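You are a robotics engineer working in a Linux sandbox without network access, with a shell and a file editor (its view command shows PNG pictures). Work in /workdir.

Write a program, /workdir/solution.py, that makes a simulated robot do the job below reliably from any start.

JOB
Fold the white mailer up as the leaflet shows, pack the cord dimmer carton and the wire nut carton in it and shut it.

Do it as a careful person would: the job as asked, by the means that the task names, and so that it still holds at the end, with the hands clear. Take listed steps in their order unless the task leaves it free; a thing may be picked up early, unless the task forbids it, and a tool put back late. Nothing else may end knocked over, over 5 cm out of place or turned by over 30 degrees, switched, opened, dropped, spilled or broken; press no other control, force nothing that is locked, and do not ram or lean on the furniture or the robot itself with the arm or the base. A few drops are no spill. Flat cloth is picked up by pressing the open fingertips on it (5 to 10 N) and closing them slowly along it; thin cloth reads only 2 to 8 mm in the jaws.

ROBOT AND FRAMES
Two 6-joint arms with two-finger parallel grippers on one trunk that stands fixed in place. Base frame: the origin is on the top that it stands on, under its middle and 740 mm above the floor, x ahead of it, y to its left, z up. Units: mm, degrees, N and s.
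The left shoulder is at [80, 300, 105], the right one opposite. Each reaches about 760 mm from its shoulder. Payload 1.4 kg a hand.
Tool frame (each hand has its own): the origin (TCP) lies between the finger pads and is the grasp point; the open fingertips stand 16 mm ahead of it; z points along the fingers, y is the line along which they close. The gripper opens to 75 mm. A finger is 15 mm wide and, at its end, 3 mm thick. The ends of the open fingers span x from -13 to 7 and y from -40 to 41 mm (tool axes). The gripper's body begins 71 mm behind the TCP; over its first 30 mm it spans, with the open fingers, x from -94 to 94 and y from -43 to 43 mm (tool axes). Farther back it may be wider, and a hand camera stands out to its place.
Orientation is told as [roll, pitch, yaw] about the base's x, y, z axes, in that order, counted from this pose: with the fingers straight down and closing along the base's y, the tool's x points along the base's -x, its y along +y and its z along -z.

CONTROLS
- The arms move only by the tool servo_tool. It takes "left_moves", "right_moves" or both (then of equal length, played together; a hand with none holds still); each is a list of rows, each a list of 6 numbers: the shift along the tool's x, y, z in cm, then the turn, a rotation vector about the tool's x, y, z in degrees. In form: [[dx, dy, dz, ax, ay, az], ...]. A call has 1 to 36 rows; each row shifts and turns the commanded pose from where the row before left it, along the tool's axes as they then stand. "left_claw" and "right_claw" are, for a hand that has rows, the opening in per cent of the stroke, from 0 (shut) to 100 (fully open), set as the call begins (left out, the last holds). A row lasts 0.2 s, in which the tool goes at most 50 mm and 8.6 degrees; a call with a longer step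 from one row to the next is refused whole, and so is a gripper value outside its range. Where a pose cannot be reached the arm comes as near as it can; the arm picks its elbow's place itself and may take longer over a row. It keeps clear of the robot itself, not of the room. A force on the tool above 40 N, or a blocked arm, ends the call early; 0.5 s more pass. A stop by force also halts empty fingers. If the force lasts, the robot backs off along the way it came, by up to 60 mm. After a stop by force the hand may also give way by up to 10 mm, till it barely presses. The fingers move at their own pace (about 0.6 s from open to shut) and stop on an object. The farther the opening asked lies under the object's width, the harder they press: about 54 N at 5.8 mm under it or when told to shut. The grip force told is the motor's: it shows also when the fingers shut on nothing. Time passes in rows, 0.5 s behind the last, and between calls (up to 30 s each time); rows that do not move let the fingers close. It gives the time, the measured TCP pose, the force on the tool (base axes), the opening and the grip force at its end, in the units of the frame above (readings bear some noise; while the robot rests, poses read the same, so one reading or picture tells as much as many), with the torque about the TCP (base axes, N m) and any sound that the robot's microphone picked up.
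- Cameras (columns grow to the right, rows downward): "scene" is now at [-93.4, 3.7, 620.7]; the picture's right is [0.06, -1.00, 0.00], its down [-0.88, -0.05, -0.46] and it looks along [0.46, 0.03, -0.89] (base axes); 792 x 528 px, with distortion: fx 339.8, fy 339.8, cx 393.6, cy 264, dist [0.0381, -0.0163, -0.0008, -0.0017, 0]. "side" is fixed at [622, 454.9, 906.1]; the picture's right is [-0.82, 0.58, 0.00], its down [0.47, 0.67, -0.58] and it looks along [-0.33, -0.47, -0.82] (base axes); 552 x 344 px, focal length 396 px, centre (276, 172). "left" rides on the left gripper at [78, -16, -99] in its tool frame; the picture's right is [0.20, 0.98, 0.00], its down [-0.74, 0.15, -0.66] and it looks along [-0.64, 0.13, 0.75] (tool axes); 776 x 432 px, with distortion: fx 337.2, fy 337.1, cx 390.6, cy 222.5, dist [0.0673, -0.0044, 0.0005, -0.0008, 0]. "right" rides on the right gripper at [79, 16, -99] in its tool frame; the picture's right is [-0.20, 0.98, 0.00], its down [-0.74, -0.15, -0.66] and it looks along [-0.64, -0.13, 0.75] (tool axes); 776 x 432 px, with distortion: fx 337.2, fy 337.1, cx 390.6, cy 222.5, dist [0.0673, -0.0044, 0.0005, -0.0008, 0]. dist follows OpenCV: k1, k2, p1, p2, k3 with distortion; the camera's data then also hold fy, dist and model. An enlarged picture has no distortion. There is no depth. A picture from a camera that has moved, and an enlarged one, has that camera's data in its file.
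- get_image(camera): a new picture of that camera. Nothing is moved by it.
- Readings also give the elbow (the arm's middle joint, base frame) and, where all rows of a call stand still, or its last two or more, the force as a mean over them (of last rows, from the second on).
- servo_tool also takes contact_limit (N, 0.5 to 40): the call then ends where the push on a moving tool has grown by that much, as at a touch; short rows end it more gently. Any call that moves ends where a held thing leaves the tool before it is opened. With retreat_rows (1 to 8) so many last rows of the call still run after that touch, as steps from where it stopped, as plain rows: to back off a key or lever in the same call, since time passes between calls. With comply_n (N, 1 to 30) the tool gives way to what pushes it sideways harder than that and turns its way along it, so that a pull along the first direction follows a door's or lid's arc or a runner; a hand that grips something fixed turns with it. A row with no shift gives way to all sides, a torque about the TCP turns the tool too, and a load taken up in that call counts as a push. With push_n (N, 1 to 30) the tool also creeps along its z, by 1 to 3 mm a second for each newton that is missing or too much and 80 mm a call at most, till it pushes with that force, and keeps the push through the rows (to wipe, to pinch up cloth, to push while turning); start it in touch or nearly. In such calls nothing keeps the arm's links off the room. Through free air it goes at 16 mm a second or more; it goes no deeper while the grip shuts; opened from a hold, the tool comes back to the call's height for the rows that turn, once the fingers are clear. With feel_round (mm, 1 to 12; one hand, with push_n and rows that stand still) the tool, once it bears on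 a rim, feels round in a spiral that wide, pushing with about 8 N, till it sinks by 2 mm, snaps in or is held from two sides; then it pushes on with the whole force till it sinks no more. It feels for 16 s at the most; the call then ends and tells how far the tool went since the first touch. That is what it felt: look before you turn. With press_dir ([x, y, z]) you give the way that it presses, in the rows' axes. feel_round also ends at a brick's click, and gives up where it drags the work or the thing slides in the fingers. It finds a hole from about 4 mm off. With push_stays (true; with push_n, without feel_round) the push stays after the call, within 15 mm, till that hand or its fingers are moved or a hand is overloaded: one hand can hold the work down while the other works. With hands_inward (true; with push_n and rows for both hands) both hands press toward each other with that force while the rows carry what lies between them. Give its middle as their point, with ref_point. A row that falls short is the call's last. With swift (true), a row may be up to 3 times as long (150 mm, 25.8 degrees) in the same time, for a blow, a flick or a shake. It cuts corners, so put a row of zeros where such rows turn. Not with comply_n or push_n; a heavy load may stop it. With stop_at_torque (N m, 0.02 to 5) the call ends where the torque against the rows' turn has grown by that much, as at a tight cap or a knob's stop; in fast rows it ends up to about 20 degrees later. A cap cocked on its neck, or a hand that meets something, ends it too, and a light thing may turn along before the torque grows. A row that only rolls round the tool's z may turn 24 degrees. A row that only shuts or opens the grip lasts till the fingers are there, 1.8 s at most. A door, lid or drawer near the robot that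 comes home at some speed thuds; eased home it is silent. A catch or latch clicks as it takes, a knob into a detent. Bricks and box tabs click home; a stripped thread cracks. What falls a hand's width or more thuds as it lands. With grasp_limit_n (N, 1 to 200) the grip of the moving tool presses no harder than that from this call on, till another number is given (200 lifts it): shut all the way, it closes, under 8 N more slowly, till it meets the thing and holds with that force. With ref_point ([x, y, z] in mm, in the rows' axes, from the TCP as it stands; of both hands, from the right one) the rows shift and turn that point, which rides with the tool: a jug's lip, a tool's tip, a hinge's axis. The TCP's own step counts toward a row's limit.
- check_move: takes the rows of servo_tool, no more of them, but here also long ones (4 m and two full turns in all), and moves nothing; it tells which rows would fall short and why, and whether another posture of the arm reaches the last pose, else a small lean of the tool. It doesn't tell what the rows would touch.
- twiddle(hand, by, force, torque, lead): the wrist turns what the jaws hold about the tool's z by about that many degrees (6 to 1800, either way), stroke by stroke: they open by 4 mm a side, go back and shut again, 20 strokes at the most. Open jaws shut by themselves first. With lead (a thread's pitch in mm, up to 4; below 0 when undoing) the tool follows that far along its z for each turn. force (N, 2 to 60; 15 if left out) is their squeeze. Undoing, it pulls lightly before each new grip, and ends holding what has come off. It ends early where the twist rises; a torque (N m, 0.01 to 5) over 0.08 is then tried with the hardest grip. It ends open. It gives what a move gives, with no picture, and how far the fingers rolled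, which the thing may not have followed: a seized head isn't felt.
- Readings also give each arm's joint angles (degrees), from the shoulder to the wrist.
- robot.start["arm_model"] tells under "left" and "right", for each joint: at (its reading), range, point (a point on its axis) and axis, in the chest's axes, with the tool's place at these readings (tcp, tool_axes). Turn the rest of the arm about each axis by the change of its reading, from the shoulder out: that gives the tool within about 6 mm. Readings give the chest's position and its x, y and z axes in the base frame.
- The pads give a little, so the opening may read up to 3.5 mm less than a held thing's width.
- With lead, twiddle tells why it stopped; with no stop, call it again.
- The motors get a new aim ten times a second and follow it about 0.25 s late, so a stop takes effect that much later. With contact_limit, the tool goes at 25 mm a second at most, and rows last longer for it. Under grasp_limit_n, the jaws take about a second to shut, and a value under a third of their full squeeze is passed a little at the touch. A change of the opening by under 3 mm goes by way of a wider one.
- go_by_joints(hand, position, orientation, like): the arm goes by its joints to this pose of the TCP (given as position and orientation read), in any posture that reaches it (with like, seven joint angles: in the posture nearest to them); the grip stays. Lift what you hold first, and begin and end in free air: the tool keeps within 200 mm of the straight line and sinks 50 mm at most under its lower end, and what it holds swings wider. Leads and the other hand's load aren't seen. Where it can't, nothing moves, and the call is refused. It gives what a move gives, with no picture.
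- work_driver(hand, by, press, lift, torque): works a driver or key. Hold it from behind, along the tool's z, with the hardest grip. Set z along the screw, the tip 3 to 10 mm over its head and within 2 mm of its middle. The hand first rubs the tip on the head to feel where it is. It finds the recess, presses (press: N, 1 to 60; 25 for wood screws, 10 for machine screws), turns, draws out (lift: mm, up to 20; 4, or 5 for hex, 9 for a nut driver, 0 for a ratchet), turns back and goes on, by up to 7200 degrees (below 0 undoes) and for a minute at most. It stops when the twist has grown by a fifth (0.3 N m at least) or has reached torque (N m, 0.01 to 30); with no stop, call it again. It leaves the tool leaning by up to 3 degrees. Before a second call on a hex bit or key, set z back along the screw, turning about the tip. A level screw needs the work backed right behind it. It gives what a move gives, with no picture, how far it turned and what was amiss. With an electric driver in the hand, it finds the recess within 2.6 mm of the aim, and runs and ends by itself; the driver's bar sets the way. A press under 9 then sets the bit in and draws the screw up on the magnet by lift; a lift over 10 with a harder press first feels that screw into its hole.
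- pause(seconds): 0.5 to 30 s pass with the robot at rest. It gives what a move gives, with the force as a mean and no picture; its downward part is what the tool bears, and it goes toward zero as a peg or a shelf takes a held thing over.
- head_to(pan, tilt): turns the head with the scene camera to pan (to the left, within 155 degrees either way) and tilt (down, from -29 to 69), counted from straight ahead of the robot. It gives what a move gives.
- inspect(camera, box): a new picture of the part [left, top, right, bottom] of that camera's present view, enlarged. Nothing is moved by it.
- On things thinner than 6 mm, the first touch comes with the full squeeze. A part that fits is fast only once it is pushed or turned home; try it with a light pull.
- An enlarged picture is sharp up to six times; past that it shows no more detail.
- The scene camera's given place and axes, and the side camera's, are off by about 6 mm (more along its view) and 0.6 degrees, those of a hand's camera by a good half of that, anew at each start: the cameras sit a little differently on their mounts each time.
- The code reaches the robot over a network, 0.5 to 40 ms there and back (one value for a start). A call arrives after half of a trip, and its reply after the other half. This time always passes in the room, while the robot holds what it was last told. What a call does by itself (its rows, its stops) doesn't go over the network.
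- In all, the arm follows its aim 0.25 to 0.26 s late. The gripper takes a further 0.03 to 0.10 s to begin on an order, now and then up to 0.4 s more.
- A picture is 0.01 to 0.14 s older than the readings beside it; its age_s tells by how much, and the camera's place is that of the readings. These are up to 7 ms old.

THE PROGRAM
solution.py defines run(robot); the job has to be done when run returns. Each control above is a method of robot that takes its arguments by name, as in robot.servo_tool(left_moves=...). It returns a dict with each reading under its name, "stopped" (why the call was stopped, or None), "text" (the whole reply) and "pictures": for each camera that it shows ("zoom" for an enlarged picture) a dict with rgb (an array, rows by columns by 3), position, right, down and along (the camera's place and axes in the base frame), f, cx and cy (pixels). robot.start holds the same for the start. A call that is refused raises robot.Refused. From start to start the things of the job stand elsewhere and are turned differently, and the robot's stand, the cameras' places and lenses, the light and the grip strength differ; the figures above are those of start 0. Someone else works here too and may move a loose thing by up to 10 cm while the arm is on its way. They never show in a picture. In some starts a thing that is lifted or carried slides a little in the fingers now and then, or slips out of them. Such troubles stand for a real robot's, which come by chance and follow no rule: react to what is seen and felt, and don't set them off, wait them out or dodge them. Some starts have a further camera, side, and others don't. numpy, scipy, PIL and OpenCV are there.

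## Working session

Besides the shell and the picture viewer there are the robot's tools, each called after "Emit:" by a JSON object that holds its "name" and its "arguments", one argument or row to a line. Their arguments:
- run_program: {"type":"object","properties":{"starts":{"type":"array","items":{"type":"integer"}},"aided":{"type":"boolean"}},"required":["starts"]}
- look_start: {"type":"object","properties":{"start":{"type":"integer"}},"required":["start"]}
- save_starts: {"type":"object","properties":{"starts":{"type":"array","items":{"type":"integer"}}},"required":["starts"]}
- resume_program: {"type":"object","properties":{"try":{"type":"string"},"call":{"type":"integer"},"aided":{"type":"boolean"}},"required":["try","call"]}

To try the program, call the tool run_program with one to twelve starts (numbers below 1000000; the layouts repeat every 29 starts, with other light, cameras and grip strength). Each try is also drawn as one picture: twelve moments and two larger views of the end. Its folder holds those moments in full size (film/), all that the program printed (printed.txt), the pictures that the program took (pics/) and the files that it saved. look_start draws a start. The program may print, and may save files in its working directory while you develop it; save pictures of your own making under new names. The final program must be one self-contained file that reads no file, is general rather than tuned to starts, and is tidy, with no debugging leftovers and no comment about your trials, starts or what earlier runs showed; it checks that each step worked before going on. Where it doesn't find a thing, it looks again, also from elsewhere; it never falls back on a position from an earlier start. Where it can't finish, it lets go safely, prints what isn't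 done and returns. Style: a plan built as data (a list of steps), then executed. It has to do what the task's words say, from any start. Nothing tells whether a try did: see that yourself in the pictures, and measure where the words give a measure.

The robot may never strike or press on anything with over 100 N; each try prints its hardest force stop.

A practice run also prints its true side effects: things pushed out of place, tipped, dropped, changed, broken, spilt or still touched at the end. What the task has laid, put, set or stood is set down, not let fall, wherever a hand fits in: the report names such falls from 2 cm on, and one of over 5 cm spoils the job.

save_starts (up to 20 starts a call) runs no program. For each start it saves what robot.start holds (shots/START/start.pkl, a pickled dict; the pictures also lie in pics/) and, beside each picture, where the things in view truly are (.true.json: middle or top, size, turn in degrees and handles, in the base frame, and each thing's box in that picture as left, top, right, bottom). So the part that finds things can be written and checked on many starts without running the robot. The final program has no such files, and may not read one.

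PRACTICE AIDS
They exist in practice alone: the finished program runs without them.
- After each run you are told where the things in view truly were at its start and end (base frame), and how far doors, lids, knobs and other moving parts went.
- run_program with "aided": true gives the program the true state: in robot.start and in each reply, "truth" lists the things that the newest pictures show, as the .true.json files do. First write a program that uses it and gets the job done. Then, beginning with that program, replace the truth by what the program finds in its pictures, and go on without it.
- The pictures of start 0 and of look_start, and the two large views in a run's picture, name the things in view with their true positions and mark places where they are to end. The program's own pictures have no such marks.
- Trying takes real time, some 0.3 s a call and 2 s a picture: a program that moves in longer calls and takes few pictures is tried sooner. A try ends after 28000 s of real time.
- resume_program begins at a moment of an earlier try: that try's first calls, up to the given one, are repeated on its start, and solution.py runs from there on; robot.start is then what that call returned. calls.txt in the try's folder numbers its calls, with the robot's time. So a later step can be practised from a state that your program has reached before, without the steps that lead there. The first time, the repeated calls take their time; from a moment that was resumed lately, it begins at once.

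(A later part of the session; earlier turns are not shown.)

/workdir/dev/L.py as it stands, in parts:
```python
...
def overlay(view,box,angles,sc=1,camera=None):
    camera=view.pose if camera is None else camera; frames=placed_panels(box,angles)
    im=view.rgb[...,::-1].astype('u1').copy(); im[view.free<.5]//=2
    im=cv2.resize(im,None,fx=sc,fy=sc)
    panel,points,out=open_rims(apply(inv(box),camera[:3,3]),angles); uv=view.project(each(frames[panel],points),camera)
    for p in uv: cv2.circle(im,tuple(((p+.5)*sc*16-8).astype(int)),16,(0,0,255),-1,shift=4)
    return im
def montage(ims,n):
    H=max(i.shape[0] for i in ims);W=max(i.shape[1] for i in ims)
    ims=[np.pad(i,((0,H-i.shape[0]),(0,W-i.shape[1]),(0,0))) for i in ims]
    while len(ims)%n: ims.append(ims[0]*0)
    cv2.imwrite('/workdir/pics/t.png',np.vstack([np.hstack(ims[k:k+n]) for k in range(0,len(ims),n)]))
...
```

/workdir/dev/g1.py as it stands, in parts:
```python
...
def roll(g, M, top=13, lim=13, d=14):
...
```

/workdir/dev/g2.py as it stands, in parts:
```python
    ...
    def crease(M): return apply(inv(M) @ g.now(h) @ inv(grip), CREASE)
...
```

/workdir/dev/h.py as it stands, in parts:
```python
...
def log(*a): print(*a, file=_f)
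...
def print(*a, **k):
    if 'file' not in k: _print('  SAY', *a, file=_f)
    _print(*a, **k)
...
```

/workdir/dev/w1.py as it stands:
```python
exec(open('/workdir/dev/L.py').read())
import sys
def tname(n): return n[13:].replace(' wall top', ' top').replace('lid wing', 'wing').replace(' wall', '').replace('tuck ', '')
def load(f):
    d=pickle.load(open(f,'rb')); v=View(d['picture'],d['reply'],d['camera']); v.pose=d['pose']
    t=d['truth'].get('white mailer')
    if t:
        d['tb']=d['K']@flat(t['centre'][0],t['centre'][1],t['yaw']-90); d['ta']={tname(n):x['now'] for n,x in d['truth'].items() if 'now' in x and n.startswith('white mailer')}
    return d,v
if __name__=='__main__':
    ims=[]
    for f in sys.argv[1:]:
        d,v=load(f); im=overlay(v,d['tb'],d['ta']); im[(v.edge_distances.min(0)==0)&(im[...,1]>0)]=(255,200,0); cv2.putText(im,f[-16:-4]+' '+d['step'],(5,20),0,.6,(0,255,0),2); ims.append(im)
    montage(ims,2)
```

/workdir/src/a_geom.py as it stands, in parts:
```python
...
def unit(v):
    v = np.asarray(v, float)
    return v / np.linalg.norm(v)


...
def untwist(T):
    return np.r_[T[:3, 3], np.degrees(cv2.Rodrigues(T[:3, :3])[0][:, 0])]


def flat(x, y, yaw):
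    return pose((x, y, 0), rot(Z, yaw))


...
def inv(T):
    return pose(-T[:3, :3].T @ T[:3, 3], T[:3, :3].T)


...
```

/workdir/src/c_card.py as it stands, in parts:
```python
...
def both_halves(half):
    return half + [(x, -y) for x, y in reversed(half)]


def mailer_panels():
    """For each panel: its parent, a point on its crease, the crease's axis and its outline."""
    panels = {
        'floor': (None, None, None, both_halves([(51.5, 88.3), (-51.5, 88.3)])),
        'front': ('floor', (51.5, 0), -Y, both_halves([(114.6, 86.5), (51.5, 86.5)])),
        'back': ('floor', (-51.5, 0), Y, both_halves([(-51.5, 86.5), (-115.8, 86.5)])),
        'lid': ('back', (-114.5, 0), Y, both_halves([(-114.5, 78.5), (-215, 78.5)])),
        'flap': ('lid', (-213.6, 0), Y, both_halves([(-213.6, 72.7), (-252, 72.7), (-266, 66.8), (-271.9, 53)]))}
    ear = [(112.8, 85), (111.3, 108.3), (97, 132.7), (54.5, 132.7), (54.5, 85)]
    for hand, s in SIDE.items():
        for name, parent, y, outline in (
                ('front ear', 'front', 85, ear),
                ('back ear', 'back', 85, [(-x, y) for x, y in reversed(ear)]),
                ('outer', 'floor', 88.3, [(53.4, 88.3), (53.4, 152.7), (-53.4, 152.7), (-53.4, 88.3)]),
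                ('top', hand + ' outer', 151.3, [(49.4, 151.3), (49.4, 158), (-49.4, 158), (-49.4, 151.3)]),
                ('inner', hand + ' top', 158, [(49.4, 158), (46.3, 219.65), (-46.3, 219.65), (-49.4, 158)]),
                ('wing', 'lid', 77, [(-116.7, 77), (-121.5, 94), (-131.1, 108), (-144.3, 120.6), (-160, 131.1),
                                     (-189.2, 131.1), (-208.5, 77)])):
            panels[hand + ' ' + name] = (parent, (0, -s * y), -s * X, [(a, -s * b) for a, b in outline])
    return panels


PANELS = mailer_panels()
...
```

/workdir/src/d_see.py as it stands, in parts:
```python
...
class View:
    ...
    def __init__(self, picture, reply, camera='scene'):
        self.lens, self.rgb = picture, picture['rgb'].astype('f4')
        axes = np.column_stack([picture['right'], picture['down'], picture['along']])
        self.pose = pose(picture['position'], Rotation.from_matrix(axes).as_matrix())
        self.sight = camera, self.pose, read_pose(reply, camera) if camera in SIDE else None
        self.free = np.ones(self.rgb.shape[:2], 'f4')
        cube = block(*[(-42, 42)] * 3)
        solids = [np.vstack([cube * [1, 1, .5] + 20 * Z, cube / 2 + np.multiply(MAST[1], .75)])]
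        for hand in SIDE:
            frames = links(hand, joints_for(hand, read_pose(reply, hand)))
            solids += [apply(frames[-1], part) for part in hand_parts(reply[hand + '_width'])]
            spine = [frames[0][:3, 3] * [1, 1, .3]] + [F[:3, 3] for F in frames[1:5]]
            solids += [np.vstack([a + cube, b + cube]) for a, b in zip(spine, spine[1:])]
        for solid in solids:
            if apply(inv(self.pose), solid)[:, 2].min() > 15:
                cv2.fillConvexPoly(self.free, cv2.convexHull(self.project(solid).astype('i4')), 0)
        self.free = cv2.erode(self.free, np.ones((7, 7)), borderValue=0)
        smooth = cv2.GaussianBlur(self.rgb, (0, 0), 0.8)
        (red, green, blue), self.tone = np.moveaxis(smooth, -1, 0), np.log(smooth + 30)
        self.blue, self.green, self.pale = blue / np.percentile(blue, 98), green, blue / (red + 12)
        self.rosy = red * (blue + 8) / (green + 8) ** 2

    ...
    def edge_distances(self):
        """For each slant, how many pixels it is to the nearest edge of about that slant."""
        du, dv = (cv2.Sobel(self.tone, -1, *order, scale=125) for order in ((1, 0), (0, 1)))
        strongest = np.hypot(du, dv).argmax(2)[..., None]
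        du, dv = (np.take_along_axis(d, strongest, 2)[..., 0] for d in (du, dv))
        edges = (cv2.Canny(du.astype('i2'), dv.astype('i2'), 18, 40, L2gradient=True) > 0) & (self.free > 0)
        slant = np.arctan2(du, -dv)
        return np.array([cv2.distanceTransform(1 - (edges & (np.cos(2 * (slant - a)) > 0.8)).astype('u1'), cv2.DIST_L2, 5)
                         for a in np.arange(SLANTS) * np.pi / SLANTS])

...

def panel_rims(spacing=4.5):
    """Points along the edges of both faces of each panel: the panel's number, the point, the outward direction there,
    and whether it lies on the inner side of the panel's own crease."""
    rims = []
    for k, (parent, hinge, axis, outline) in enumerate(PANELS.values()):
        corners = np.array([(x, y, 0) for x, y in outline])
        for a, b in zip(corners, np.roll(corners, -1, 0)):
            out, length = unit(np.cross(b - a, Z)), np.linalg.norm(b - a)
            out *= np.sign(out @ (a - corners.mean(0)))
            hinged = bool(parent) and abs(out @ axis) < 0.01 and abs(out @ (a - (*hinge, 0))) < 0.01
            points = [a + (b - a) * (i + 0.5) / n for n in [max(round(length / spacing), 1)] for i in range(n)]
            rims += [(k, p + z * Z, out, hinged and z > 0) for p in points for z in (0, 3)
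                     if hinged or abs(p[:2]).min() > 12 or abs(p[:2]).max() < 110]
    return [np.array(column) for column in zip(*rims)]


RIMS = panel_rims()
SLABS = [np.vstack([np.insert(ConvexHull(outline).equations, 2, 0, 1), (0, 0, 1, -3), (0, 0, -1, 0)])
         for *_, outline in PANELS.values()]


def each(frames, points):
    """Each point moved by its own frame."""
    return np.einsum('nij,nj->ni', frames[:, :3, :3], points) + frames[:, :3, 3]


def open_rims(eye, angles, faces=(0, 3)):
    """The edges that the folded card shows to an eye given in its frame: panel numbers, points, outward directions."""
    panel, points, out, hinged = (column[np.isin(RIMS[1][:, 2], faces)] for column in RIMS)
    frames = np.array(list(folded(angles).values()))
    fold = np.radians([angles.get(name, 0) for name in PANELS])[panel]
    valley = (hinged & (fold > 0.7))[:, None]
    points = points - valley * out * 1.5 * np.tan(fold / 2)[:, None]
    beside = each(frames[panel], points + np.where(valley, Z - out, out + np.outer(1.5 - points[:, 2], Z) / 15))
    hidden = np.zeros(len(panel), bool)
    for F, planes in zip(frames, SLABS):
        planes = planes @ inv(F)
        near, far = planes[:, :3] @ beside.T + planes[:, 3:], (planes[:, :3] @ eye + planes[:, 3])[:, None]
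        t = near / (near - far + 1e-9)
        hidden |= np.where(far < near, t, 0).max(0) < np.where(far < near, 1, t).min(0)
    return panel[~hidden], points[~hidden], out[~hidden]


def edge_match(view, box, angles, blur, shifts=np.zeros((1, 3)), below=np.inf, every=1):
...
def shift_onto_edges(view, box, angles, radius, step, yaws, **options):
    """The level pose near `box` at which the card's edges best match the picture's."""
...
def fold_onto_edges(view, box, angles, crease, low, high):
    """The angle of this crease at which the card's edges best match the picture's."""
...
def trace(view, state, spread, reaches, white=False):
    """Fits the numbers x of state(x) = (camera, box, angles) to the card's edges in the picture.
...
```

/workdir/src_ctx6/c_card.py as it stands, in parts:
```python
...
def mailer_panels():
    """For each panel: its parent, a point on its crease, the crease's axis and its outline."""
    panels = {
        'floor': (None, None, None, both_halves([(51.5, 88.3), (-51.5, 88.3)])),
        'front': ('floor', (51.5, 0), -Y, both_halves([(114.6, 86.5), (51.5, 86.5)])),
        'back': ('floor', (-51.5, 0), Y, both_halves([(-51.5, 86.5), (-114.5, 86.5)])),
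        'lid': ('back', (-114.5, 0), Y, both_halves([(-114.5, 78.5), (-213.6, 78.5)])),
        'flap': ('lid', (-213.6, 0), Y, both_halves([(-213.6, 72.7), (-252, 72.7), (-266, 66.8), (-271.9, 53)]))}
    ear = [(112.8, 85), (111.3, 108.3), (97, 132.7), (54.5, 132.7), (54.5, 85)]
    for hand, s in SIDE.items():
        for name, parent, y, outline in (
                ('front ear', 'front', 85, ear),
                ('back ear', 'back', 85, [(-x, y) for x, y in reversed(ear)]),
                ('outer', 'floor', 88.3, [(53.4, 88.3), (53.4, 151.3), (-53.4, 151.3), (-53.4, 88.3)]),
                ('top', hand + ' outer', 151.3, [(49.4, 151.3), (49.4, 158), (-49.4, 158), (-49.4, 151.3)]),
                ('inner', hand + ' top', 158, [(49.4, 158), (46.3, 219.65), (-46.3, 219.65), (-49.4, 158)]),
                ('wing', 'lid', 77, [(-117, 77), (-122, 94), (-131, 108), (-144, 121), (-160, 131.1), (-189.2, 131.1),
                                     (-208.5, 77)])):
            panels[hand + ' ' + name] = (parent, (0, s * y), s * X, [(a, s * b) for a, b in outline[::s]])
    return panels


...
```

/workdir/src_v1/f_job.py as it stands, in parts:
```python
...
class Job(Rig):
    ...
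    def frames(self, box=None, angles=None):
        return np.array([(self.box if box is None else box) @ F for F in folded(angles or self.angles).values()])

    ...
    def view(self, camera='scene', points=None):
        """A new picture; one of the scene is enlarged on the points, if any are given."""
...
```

View /workdir/pics/t.png

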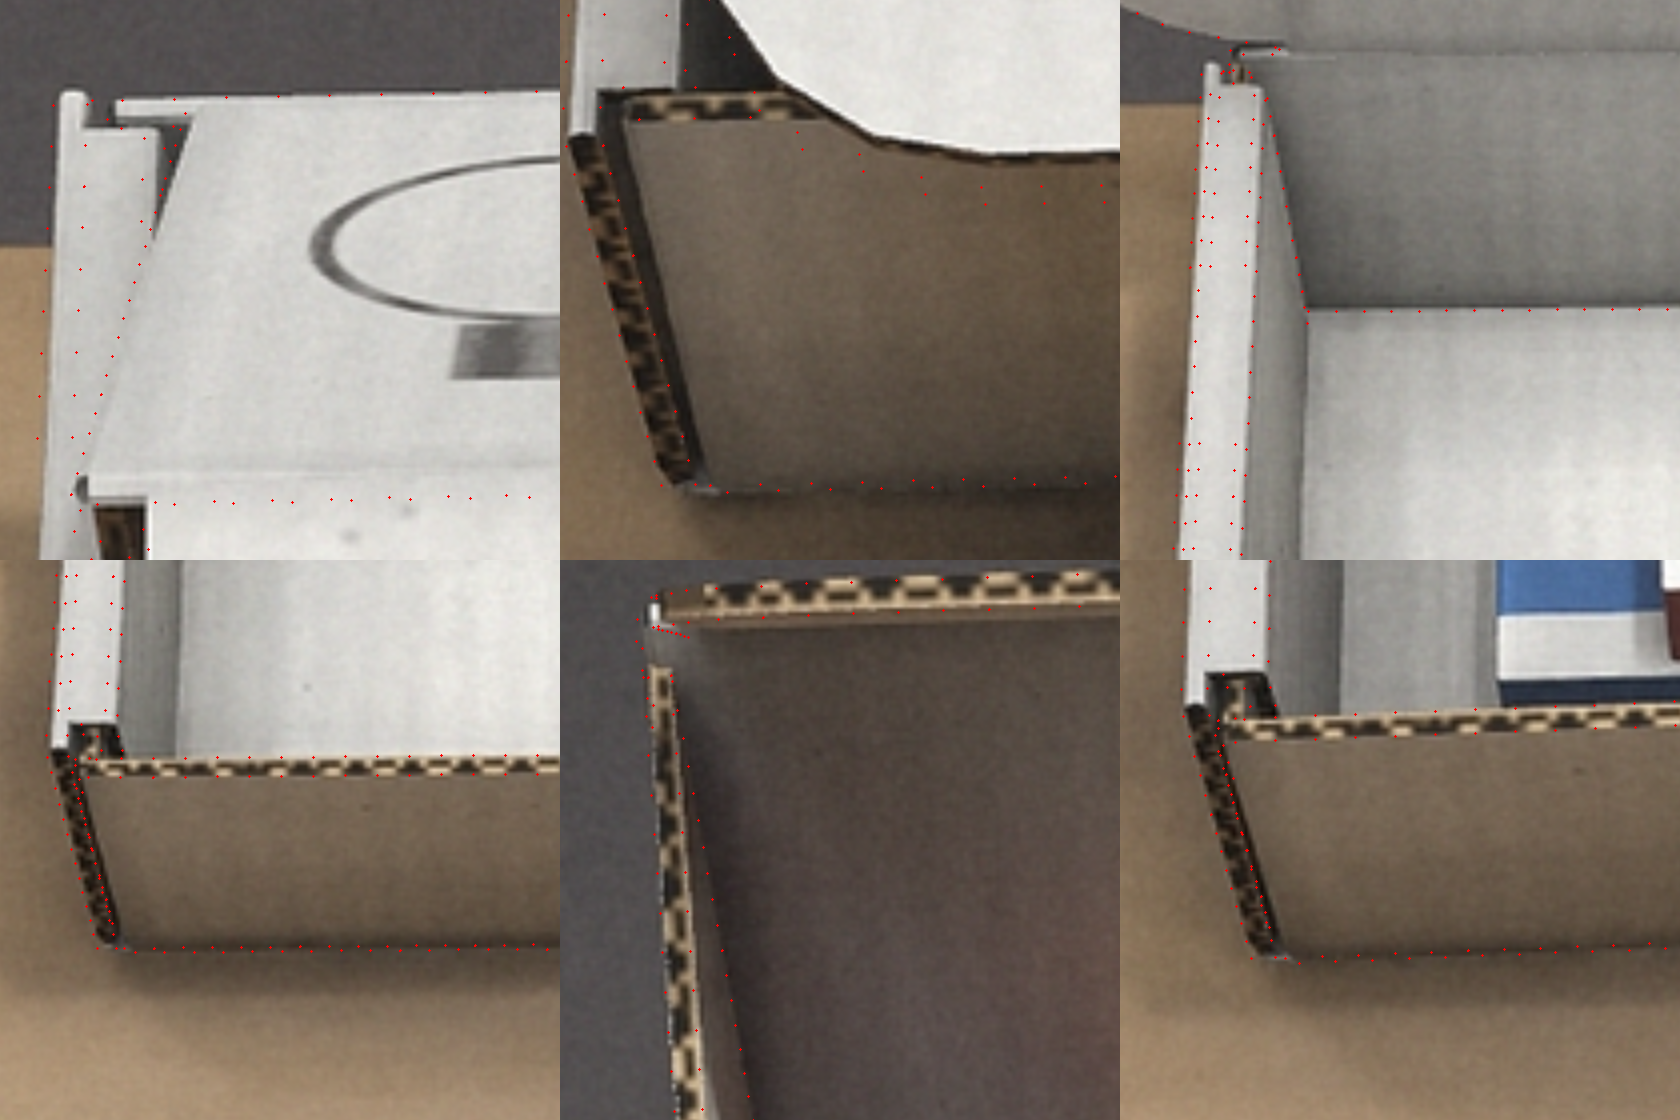

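```bash
cd /workdir && python - <<'EOF'
s=open('src/c_card.py').read()
s=s.replace("both_halves([(114.6, 86.5), (51.5, 86.5)])","both_halves([(114.6, 85), (51.5, 85)])")
s=s.replace("both_halves([(-51.5, 86.5), (-115.8, 86.5)])","both_halves([(-51.5, 85), (-114.5, 85)])")
s=s.replace("both_halves([(-114.5, 78.5), (-215, 78.5)])","both_halves([(-114.5, 77), (-213.6, 77)])")
s=s.replace("(53.4, 152.7), (-53.4, 152.7)","(53.4, 151.3), (-53.4, 151.3)")
open('src/c_card.py','w').write(s)
s=open('src/d_see.py').read()
i=s.index('def panel_rims('); j=s.index('def each(')
s=s[:i]+'''SLABS = [np.vstack([np.insert(ConvexHull(outline).equations, 2, 0, 1), (0, 0, 1, -3), (0, 0, -1, 0)])
         for *_, outline in PANELS.values()]


def panel_rims(spacing=4.5):
    """Points along the cut edges and the crease of each panel, on both faces:
    the panel's number, the point, the outward direction there, and whether it is on the crease."""
    rims = []
    for k, (parent, hinge, axis, outline) in enumerate(PANELS.values()):
        corners = np.array([(x, y, 0) for x, y in outline])
        for a, b in zip(corners, np.roll(corners, -1, 0)):
            out, count = unit(np.cross(b - a, Z)), max(round(np.linalg.norm(b - a) / spacing), 1)
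            out *= np.sign(out @ (a - corners.mean(0)))
            hinged = bool(parent) and abs(out @ axis) < 0.01 and abs(out @ (a - (*hinge, 0))) < 0.01
            for p in a + np.outer((np.arange(count) + 0.5) / count, b - a):
                joined = any((planes @ (*(p + out / 2 + Z), 1)).max() < 0 for planes in SLABS)
                notched = abs(p[:2]).min() < 12 and abs(p[:2]).max() > 110
                if hinged or not (joined or notched):
                    rims += [(k, p + z * Z, out, hinged) for z in (0, 3)]
    return [np.array(column) for column in zip(*rims)]


RIMS = panel_rims()


'''+s[j:]
i=s.index("    valley = (hinged"); j=s.index("    for F, planes in zip(frames, SLABS):")
s=s[:i]+'''    inner, half = points[:, 2:] > 0, fold[:, None] / 2
    ridge = out * np.sin(half) - Z * np.cos(half)
    on_crease = points * [1, 1, 0] + 1.5 * (Z + np.where(inner, -ridge / np.cos(half), ridge))
    away = np.where(hinged[:, None], np.where(inner, -ridge, ridge), out + np.where(inner, -0.1, 0.1) * Z)
    points = np.where(hinged[:, None], on_crease, points)
    beside, hidden = each(frames[panel], points + away), hinged & (fold < 0.7)
'''+s[j:]
s=s.replace("np.log(smooth + 30)","np.log(smooth + 50)")
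s=s.replace('''        du, dv = (cv2.Sobel(self.tone, -1, *order, scale=125)''','''        detail = self.tone - cv2.GaussianBlur(self.tone, (0, 0), 5)
        du, dv = (cv2.Sobel(detail, -1, *order, scale=125)''').replace("18, 40, L2gradient","16, 30, L2gradient")
open('src/d_see.py','w').write(s)
EOF
cat > dev/w3.py <<'EOF'
import sys; argv=sys.argv; __name__='x'; exec(open('/workdir/dev/w1.py').read())
def measure(view, box, angles, creases):
    angles=Counter(angles); t=[time.process_time()]
    box = shift_onto_edges(view, box, angles, 120, 6, range(-28, 29, 4), below=70, every=3); t.append(time.process_time())
    box = shift_onto_edges(view, box, angles, 8, 2, range(-3, 4), below=70); t.append(time.process_time())
    b1=box
    for c in ['back']*('back' not in creases and angles['back']>0)+list(creases):
        angles[c] = fold_onto_edges(view, box, angles, c, *((-45,115) if c in creases else (angles[c]-15,angles[c]+15)))
    t.append(time.process_time()); a1=dict(angles)
    free=[c for c in PANELS if c in creases or angles[c]]
    spread=[6 if c in creases or c in('front','back') else .6 for c in free]
    def state(x): return view.pose, box@flat(*x[:3]), Counter({**angles, **{c: angles[c]+d for c,d in zip(free,x[3:])}})
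    x,cov,on=trace(view,state,[5,5,2]+spread,(5,3,2)); t.append(time.process_time())
    return (*state(x)[1:],on,np.diff(t),b1,a1)
def short(n): return ''.join(w[:2] for w in n.split())
ims=[]; rnd=np.random.default_rng(1); prev={}
for f in argv[1:]:
    d,v=load(f); ex=d.get('expected') or {}
    ang={**{k:a for k,a in d['angles'].items()},**ex}
    box,A,on,t,b1,a1=measure(v,d['tb']@flat(*rnd.uniform(-1,1,3)*[40,40,12]),ang,list(ex))
    print(f[-12:-4],d['step'][:14],'%.2f n%d'%(on.mean(),len(on)),untwist(inv(d['tb'])@b1)[[0,1,5]].round(1),untwist(inv(d['tb'])@box)[[0,1,5]].round(1),' '.join('%s=%.0f/%.1f/%.1f'%(short(c),a1.get(c,0),A[c],a) for c,a in d['ta'].items() if c in ex or abs(A[c]-a)>1.5),t.round(1))
    im=overlay(v,box,A); im[(v.edge_distances.min(0)==0)&(im[...,1]>0)]=(255,200,0); ims.append(im)
montage(ims[-6:],2)
EOF
python dev/w3.py runs/065_start0/views/{017,019,021,024,026,028,030,032,034,036,038,040,048,050,052,055,058}_look.pkl
```

```text
017_look check the arms 0.85 n626 [ 0.3 -0.7 -0.5] [0.3 0.2 0. ]  [1.2 0.1 0.  0. ]
019_look break the crea 0.84 n612 [ 0.1 -1.  -0.8] [ 0.2 -0.6 -0.3] fr=13/4.9/4.8 [1.  0.1 0.1 0.1]
021_look raise the fron 0.17 n575 [10.5  3.1  2.2] [10.4  4.   1.5] fr=68/67.4/66.4 ba=-12/-8.5/17.2 li=0/0.0/-2.9 [0.8 0.1 0.5 0.1]
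024_look raise the fron 0.75 n697 [ 0.4  0.7 -0.1] [ 0.3 -0.1 -0.3] fr=68/66.9/65.1 ba=68/66.3/65.7 [0.8 0.1 0.6 0.1]
026_look turn the box r 0.75 n762 [ 0.6 -0.8 -0.7] [-0.   0.2 -0.5] fr=62/62.0/63.9 lebaea=1/5.0/1.3 ba=66/66.3/65.7 [0.8 0.1 0.6 0.1]
028_look stand the fron 0.84 n741 [-0.   0.8 -0.3] [-0.4  0.  -0.6] rifrea=-28/-26.2/-26.2 lefrea=-22/-26.1/-26.2 fr=91/91.4/91.9 lebaea=1/5.0/1.3 [0.9 0.1 0.6 0.2]
030_look fold the left  0.84 n761 [ 0.1 -0.8 -1. ] [ 0.4 -0.  -0.7] lebaea=87/87.1/87.7 [0.9 0.1 0.3 0.1]
032_look fold the left  0.79 n776 [ 0.5  0.4 -0.5] [ 0.6 -0.1 -0.5] lefrea=87/87.9/88.4 fr=92/88.1/86.1 [0.9 0.1 0.3 0.2]
034_look fold the right 0.85 n796 [ 0.5 -1.1 -1. ] [ 0.5 -0.2 -0.5] ribaea=88/88.9/89.6 [0.9 0.1 0.3 0.2]
036_look fold the right 0.83 n801 [ 0.3  0.7 -0.7] [ 0.3  0.3 -0.7] rifrea=89/88.3/88.8 fr=86/87.1/85.3 [0.9 0.1 0.3 0.2]
038_look roll the left  0.73 n725 [-0.5 -0.7 -0. ] [ 0.4  0.2 -0.5] lein=88/88.4/86.9 leto=106/104.5/92.5 lefrea=88/85.8/89.4 leou=92/89.2/89.5 lebaea=88/87.3/89.4 ba=84/83.3/84.3 [0.8 0.1 1.  0.4]
040_look roll the right 0.75 n628 [0.1 1.2 0. ] [-0.5  0.3  0.1] rifrea=89/86.9/89.4 riin=89/88.6/87.1 rito=106/105.4/92.2 riou=92/89.3/89.5 ba=86/85.7/85.6 [0.6 0.  0.7 0.5]
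048_look fold the wings 0.75 n630 [-0.9  0.8 -1. ] [-0.2  0.2 -0.3] lewi=91/92.4/92.7 riwi=100/99.0/92.4 li=-1/-1.5/0.2 [0.5 0.  0.3 0.5]
050_look fold the flap 0.80 n646 [ 0.5 -0.2 -0.5] [-0.1  0.3 -0.1] lein=88/88.1/89.6 riin=87/87.6/85.2 rito=92/92.2/94.1 ba=86/87.7/85.4 li=5/2.0/6.1 fl=42/43.5/40.0 [0.5 0.  0.5 0.6]
052_look shut the lid 0.65 n458 [-0.1  1.   0.2] [ 0.1  0.3 -0. ] fr=86/88.3/91.2 ba=91/90.5/91.2 li=51/52.1/59.3 fl=51/48.1/41.2 [0.6 0.  0.5 0.6]
055_look shut the lid 0.76 n413 [ 0.8  0.9 -0.9] [-0.5  0.5 -0.3] ba=91/91.6/89.9 li=54/53.9/61.0 fl=39/37.2/40.6 [0.5 0.  0.5 0.3]
058_look shut the lid 0.65 n528 [-1.4  0.3 -0.6] [-0.6 -0.1 -0.4] ba=91/88.2/90.8 li=43/46.3/67.8 fl=72/75.8/20.8 [0.5 0.  0.6 0.6]
```

```bash
cd /workdir && python dev/w3.py runs/065_start0/views/{038,040,048,050,055,058}_look.pkl
```

```text
038_look roll the left  0.72 n726 [ 0.7  0.  -0.5] [ 0.4  0.2 -0.5] lein=89/89.3/86.9 leto=105/103.5/92.5 lefrea=88/85.8/89.4 leou=92/89.1/89.5 lebaea=88/84.2/89.4 ba=83/83.3/84.3 [1.  0.1 1.1 0.6]
040_look roll the right 0.75 n627 [0.  1.2 0.2] [-0.5  0.3  0.1] rifrea=89/87.1/89.4 riin=89/88.5/87.1 rito=106/105.5/92.2 riou=92/89.3/89.5 ribaea=89/86.7/89.4 ba=86/85.7/85.6 [0.6 0.  0.8 0.5]
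048_look fold the wings 0.76 n623 [-1.5 -0.1  0.2] [-0.2  0.2 -0.3] fr=86/88.5/85.9 lewi=93/92.3/92.7 riwi=92/92.2/92.4 [0.5 0.  0.3 0.6]
050_look fold the flap 0.79 n646 [-0.6  0.7 -0.1] [-0.1  0.3 -0.1] lein=88/88.1/89.6 riin=87/87.6/85.2 rito=92/92.2/94.1 ba=86/87.8/85.4 li=5/1.9/6.1 fl=42/43.5/40.0 [0.5 0.  0.5 0.6]
055_look shut the lid 0.77 n413 [ 0.6  1.2 -1.7] [-0.5  0.5 -0.3] ba=91/91.6/89.9 li=54/53.9/61.0 fl=40/37.2/40.6 [0.6 0.  0.6 0.3]
058_look shut the lid 0.61 n507 [-0.5 -1.2 -0.3] [-0.6 -0.1 -0.4] ba=91/90.7/90.8 li=46/46.0/67.8 fl=45/46.2/20.8 [0.5 0.  0.5 0.5]
```

View /workdir/pics/t.png

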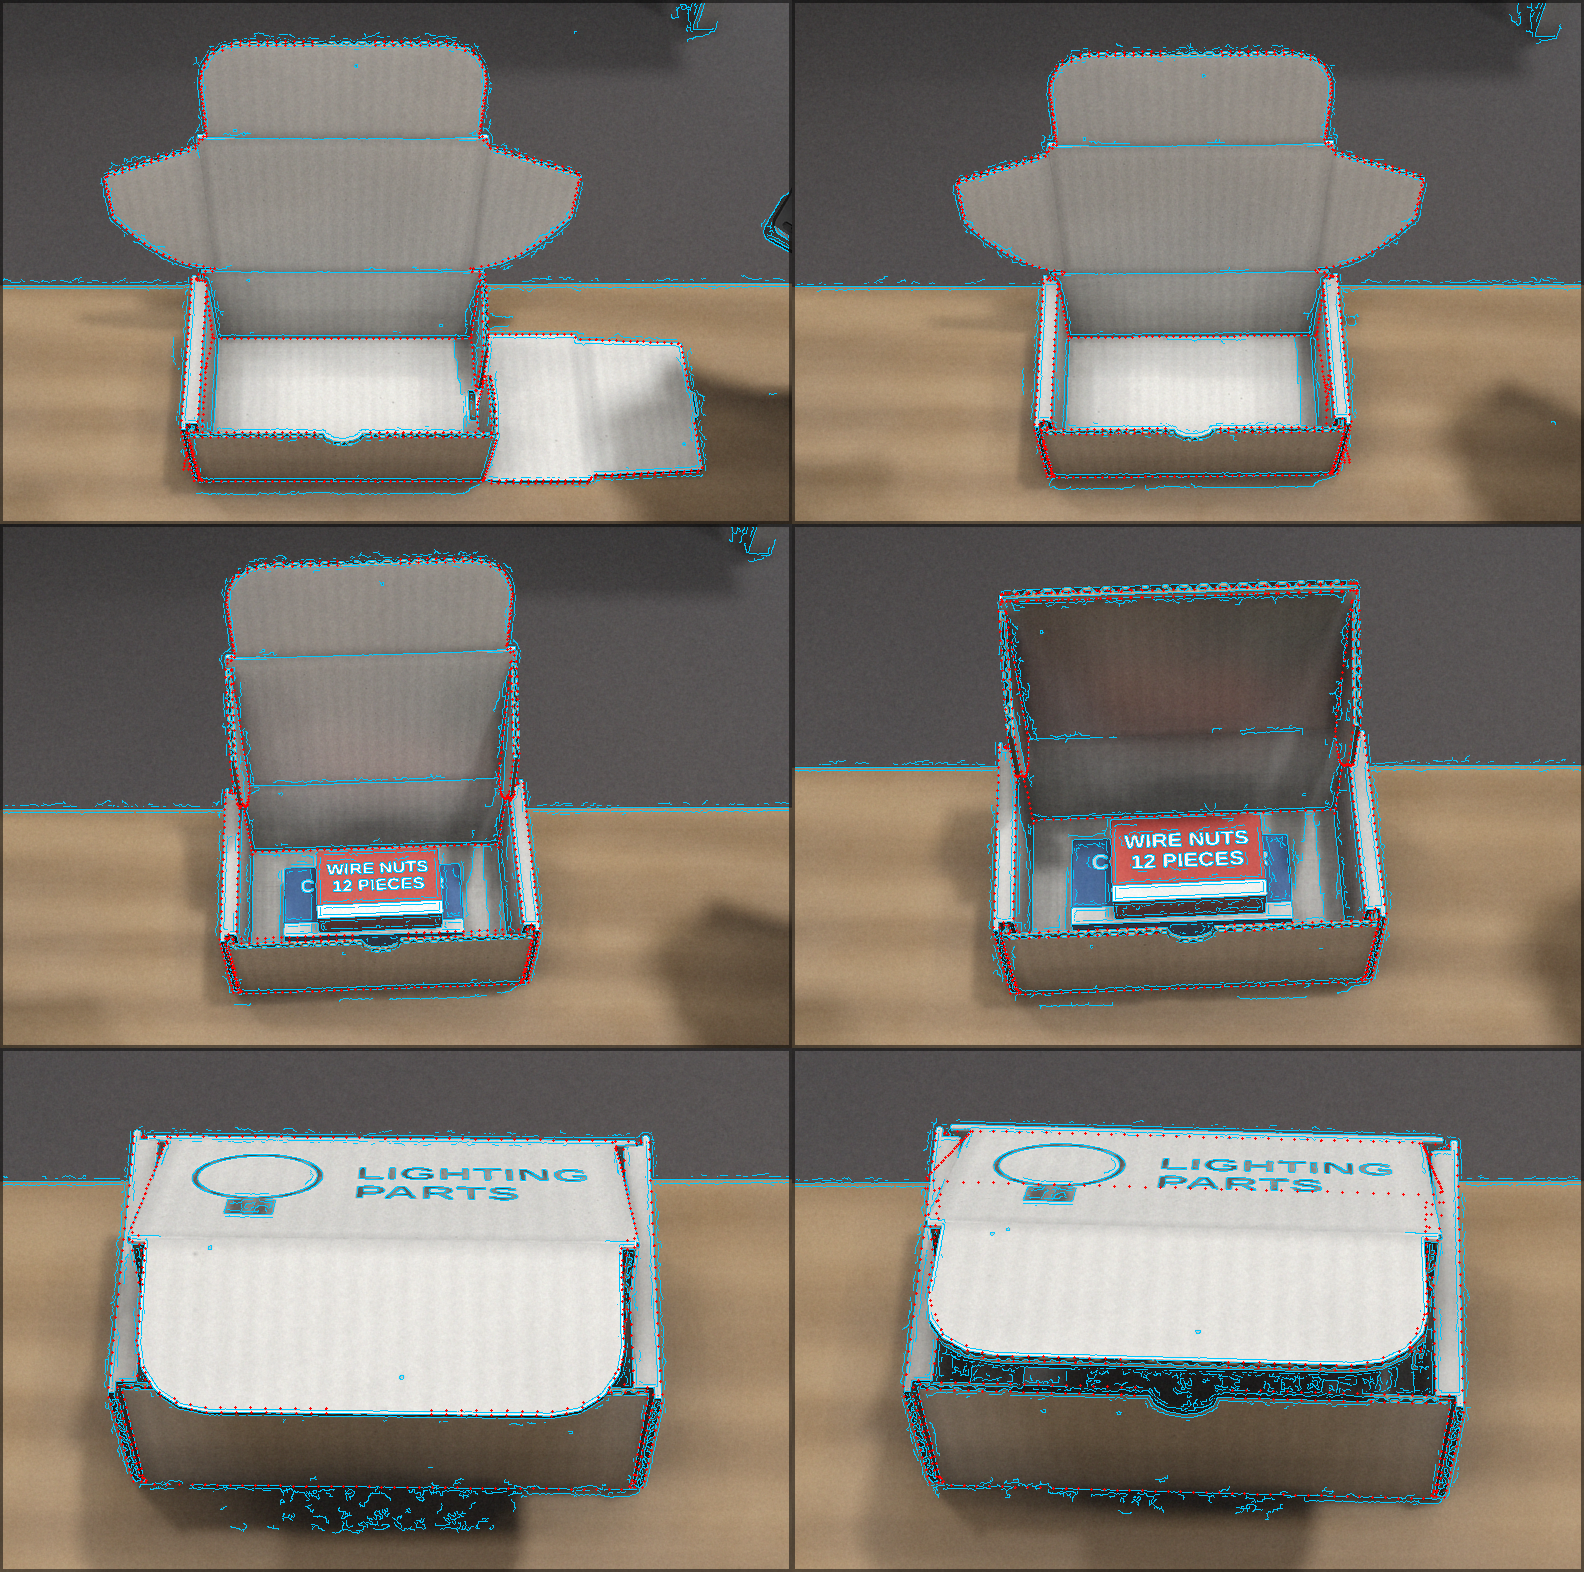

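```bash
cd /workdir && python - <<'EOF'
s=open('src/d_see.py').read()
i=s.index("        detail = self.tone"); j=s.index("        slant = np.arctan2(du, -dv)")
s=s[:i]+'''        (du, dv), soft = ([cv2.Sobel(image, -1, *order, scale=125) for order in ((1, 0), (0, 1))]
                          for image in (self.tone, cv2.GaussianBlur(self.tone, (0, 0), 5)))
        sharp = np.maximum(np.hypot(du, dv) - np.hypot(*soft), 0)
        du, dv = (np.take_along_axis(d * sharp / (np.hypot(du, dv) + 1e-6), sharp.argmax(2)[..., None], 2)[..., 0]
                  for d in (du, dv))
        edges = (cv2.Canny(du.astype('i2'), dv.astype('i2'), 16, 30, L2gradient=True) > 0) & (self.free > 0)
'''+s[j:]
i=s.index("    away = np.where("); j=s.index("        t = near / (near")
s=s[:i]+'''    points, hidden = np.where(hinged[:, None], on_crease, points), hinged & (fold < 0.95)
    places = each(frames[panel], points)
    for F, planes in zip(frames, SLABS):
        planes = planes @ inv(F) + (0, 0, 0, 0.5)
        near, far = planes[:, :3] @ places.T + planes[:, 3:], (planes[:, :3] @ eye + planes[:, 3])[:, None]
'''+s[j:]
open('src/d_see.py','w').write(s)
s=open('dev/w3.py').read()
s=s.replace("for c in ['back']*('back' not in creases and angles['back']>0)+list(creases):","for c in [c for c in ('back','front') if c not in creases and angles[c]>0]+list(creases):")
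s=s.replace("(-45,115)","(-45,100)").replace("(angles[c]-15,angles[c]+15)","(angles[c]-10,angles[c]+10)").replace("(5,3,2))","(3,2.5,2.5))")
open('dev/w3.py','w').write(s)
EOF
python dev/w3.py runs/065_start0/views/{017,019,021,024,026,028,030,032,034,036,038,040,048,050,052,055,058}_look.pkl; cat dev/g7.py; grep -h -i 'click' runs/065_start0/log.txt | cut -c1-200; tail -45 runs/064*/printed.txt | cut -c1-220
```

```text
017_look check the arms 0.88 n665 [ 0.3 -0.7 -0.5] [0.2 0.2 0. ]  [0.9 0.  0.  0. ]
019_look break the crea 0.88 n668 [ 0.1 -1.  -0.8] [ 0.1 -0.6 -0.3] fr=5/5.0/4.8 [0.7 0.  0.1 0. ]
021_look raise the fron 0.22 n605 [10.5  3.1  2.2] [10.2  1.9  2.1] fr=63/63.5/66.4 ba=-21/-29.4/17.2 li=0/0.0/-2.9 [0.6 0.  0.3 0.1]
024_look raise the fron 0.76 n720 [ 0.4  0.7 -0.1] [ 0.3 -0.1 -0.2] fr=66/65.3/65.1 ba=68/66.1/65.7 [0.6 0.  0.3 0.1]
026_look turn the box r 0.83 n772 [ 0.6 -0.8 -0.7] [ 0.   0.1 -0.5] fr=63/62.8/63.9 lebaea=1/4.8/1.3 ba=66/66.2/65.7 [0.6 0.  0.3 0.1]
028_look stand the fron 0.88 n740 [-0.   0.8 -0.3] [-0.4  0.  -0.6] rifrea=-28/-26.3/-26.2 lefrea=-22/-26.1/-26.2 fr=91/91.4/91.9 lebaea=1/4.8/1.3 [0.6 0.  0.3 0.1]
030_look fold the left  0.87 n759 [ 0.1 -0.8 -1. ] [ 0.4 -0.  -0.7] lebaea=87/87.2/87.7 [0.6 0.  0.2 0.1]
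032_look fold the left  0.86 n762 [ 0.5  0.4 -0.5] [ 0.5 -0.2 -0.5] lefrea=87/88.2/88.4 [0.6 0.  0.2 0.1]
034_look fold the right 0.87 n781 [ 0.5 -1.1 -0. ] [ 0.4 -0.1 -0.5] ribaea=87/89.2/89.6 [0.7 0.  0.2 0.1]
036_look fold the right 0.85 n803 [ 0.3  0.7 -0.7] [ 0.2  0.3 -0.8] rifrea=89/88.5/88.8 [0.7 0.  0.2 0.1]
038_look roll the left  0.82 n711 [-0.5 -0.7 -1. ] [ 0.4  0.2 -0.5] lein=88/88.7/86.9 leto=91/91.0/92.5 leou=92/89.3/89.5 lebaea=88/87.4/89.4 ba=83/83.3/84.3 [0.6 0.  0.6 0.3]
040_look roll the right 0.87 n623 [0.1 1.2 0. ] [-0.4  0.3  0.1] riin=90/87.2/87.1 rito=89/92.3/92.2 riou=92/89.4/89.5 ba=86/85.7/85.6 [0.6 0.  0.7 0.4]
048_look fold the wings 0.84 n659 [-0.9  0.8  0. ] [-0.2  0.2 -0.2] lewi=91/92.2/92.7 riwi=93/92.0/92.4 [0.6 0.  0.3 0.4]
050_look fold the flap 0.82 n636 [ 0.5 -0.2 -0.5] [-0.1  0.3 -0.1] leto=91/91.4/89.8 riin=87/87.4/85.2 rito=92/92.1/94.1 ba=86/88.3/85.4 li=5/0.8/6.1 fl=40/43.0/40.0 [0.6 0.  0.4 0.4]
052_look shut the lid 0.58 n470 [-0.1  1.   0.2] [ 0.2  1.  -0. ] leto=90/95.7/88.7 fr=88/87.7/91.2 ba=91/90.4/91.2 li=95/94.7/59.3 fl=83/83.1/41.2 [0.7 0.  0.5 0.4]
055_look shut the lid 0.82 n396 [ 0.8  0.9 -0.9] [-0.5  0.5 -0.3] ba=91/91.3/89.9 li=55/54.2/61.0 fl=36/39.9/40.6 [0.6 0.  0.6 0.3]
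058_look shut the lid 0.62 n501 [-1.4  0.3 -0.6] [-0.6 -0.1 -0.4] ba=91/90.1/90.8 li=43/43.5/67.8 fl=71/62.7/20.8 [0.5 0.  0.5 0.6]
TUCK = ((5, 40, 32), (14, 46, 27), (25, 60, 22), (35, 80, 20), (45, 95, 17), (55, 104, 17), (64, 108, 17), (71, 104, 17))
def hold_wall(g, o, N, F=24):
    H = lambda z: N @ sided(o, wallrest(z))
    g.travel({o: pose(N[:3, 1] * SIDE[o] * 25) @ H(95)}, {o: 0}); g.go(o, H(70), H(66)); g.go(o, g.arm[o].loaded(H(66), -F * Z)); rep(g, o, N, 'hold')
def flap(g, h, N):
    P = lambda l, f: N @ sided(h, flappose(l, f, t=60))
    g.travel({h: backed(P(0, 0), 50)}, {h: 36}); g.go(h, P(0, 0)); g.grip(h, 0); rep(g, h, N, 'pinch')
    g.go(h, P(15, 3), P(30, 8), deg=5); rep(g, h, N, 'lid')
    g.go(h, P(28, 28), P(18, 50), P(8, 70), P(3, 85), deg=6); rep(g, h, N, 'flap')
    g.go(h, P(5, 60), P(9, 42)); g.grip(h, 30, rows=2); g.go(h, backed(P(9, 42), 50)); rep(g, h, N, 'free')
def shut(g, h, N):
    K = [N @ sided(h, tucker(*k)) for k in TUCK]
    T = N @ sided(h, tucker(5, 40, 35, off=16, e=40)); g.travel({h: pose(N[:3, 1] * 100 * SIDE[h]) @ T}, {h: 50}); g.go(h, T)
    for k, T in zip(TUCK, K):
        g.go(h, T, mm=9); rep(g, h, N, k, (1, -25, 16))
        if gap(g.now(h), T)[0] > 16: snap(g, (300, 0, 80), 240); raise Trouble('stuck')
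    for l, t in ((71, 17), (76, 5), (85, -3), (96, -5)):
        T = N @ sided(h, shutter(l, t)); g.go(h, T, mm=6); rep(g, h, N, l, (1, 25, 16))
    g.go(h, g.arm[h].loaded(T, -8 * Z, (1, 25, 16))); g.wait(9); rep(g, h, N, 'pressed', (1, 25, 16))
    g.go(h, T, raised(T, 25), mm=5); rep(g, h, N, 'off'); g.go(h, raised(N @ sided(h, shutter(96, 10)), 60))
def run(robot):
    g = rig1(robot); checked(robot); M = flat(281, 3, 181); N = M @ flat(0, 0, 180)
    pass
    shut(g, 'left', N); g.go('right', raised(g.goal('right'), 50)); g.travel(PARK); g.wait(10); tlook(g); snap(g, (300, 0, 80), 240)
HIDE = ['ear', 'outer', 'inner', 'top']
   TEXT heard: click | stops so far: 1, the hardest at 40 N
   TEXT heard: click | stops so far: 1, the hardest at 40 N
restored /workdir/runs/063_start1/aims.pkl 439.6
(5, 40, 32) t444.2 l [ 36.4  35.2 192.5] lag [-1.   0.2  0.4] [ 0.3 -0.3 -0. ] F [ 1.1 -1.8  1.5] w 49.9 0.0  M ([281.0, 3.0, 2.0], -89.0, 0) tufl=41.0 riliwi=92.2 li=5.6 leliwi=91.5 bawa=85.0 frwa=85.5
(14, 46, 27) t445.4 l [ 17.2  34.7 186.3] lag [ 2.1 -0.3  1.8] [-0.  -1.  -0.1] F [ 0.9  1.8 -0.6] w 49.9 0.0  M ([281.0, 3.0, 2.0], -89.0, 0) riliwi=92.2 tufl=45.8 li=11.0 leliwi=91.5 bawa=86.5 frwa=85.5
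(25, 60, 22) t446.8 l [ -6.4  34.5 169.1] lag [ 3.7 -0.5  3.2] [ 0.2 -1.2 -0.3] F [ 0.8 -0.5  2.3] w 49.9 0.0  M ([281.0, 3.0, 2.0], -89.0, 0) riliwi=92.2 tufl=57.7 li=16.2 leliwi=91.5 bawa=91.2 frwa=85.5
(35, 80, 20) t448.1 l [-25.6  35.4 142.4] lag [-0.4  0.4  2.3] [ 0.  -0.1 -0.2] F [-2.  -2.   4.8] w 49.9 0.0  M ([281.0, 3.0, 2.0], -89.0, 0) riliwi=92.1 tufl=77.6 li=29.5 leliwi=91.5 bawa=91.2 frwa=85.5
(45, 95, 17) t449.2 l [-39.3  35.6 117.1] lag [-7.5  0.6  0.3] [-0.2  1.4  0. ] F [-3.1  0.1  3.1] w 50.2 0.7  M ([281.0, 3.0, 2.0], -89.0, 0) riliwi=92.1 tufl=86.9 li=43.7 leliwi=91.5 frwa=85.5 bawa=91.2
(55, 104, 17) t450.3 l [-44.5  35.6  96.6] lag [-9.6  0.6 -0.7] [-0.1  1.9  0.2] F [-3.2 -0.9  3.7] w 50.4 1.3  M ([281.0, 3.0, 2.0], -89.0, 0) riliwi=92.1 tufl=95.3 li=54.6 leliwi=91.5 frwa=85.4
(64, 108, 17) t451.9 l [-43.7  37.3  81.3] lag [-7.2  2.3 -0.4] [0.5 1.4 0.2] F [-3.   0.9  1.9] w 50.4 1.1  M ([281.0, 3.0, 2.0], -89.0, 0) riliwi=92.1 tufl=104.3 li=58.6 leliwi=91.5 frwa=85.4
(71, 104, 17) t453.3 l [-44.5  37.2  72.6] lag [-4.1  2.2  2.1] [0.7 0.7 0.2] F [-3.7 -0.7  4.5] w 50.2 2.6  M ([282.0, 3.0, 2.0], -89.0, 0) riliwi=92.1 tufl=104.9 li=65.8 leliwi=91.5 frwa=85.4
71 t454.2 l [ 1.  37.  89.7] lag [-2.9  2.  -0.9] [0.6 0.7 0.2] F [-1.4 -0.1  0.4] w 49.9 1.4  M ([282.0, 3.0, 2.0], -89.0, 0) riliwi=92.1 tufl=101.5 li=64.7 leliwi=91.5 frwa=85.4
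76 t455.1 l [ 2.8 36.3 88.4] lag [1.  1.3 2.6] [ 0.2 -0.8  0.2] F [-0.6  1.8  1. ] w 49.9 0.2  M ([282.0, 3.0, 2.0], -89.0, 0) riliwi=92.1 tufl=99.8 li=64.0 leliwi=91.5 frwa=83.7
85 t456.1 l [-0.1 36.3 79.9] lag [0.8 1.3 3.1] [-0.1 -0.9  0.2] F [-0.6 -0.3  4.9] w 49.7 0.1  M ([282.0, 3.0, 2.0], -89.0, 0) riliwi=92.1 li=73.0 tufl=98.5 leliwi=91.5 frwa=83.7
96 t457.0 l [-2.2 36.5 67.9] lag [0.  1.5 2.5] [ 0.4 -0.5  0.1] F [-0.5  1.3  3.3] w 49.7 0.0  M ([282.0, 3.0, 2.0], -89.0, 0) riliwi=92.1 li=86.4 tufl=91.7 leliwi=91.5 frwa=83.7
pressed t467.2 l [-3.3 35.3 63.2] lag [-0.2  5.2  2.4] [ 1.3 -0.4  0.1] F [ 0.6 -0.3  3.3] w 49.7 0.1  M ([281.0, 3.0, 2.0], -89.0, 0) riliwi=92.1 li=92.2 tufl=87.1 frwa=83.7 leliwi=91.5
off t469.2 l [-27.   34.5  92.5] lag [ 0.1 -0.5 -0. ] [ 0.1 -0.1 -0.1] F [ 0.4  0.8 -0.1] w 49.9 0.0  M ([281.0, 3.0, 2.0], -89.0, 0) riliwi=92.1 li=92.2 tufl=87.1 leliwi=91.5 frwa=83.7
LOOK t484.3 M ([282.0, 1.0, 2.0], -89.0, 0) riliwi=92.1 leliwi=91.5 li=92.1
```

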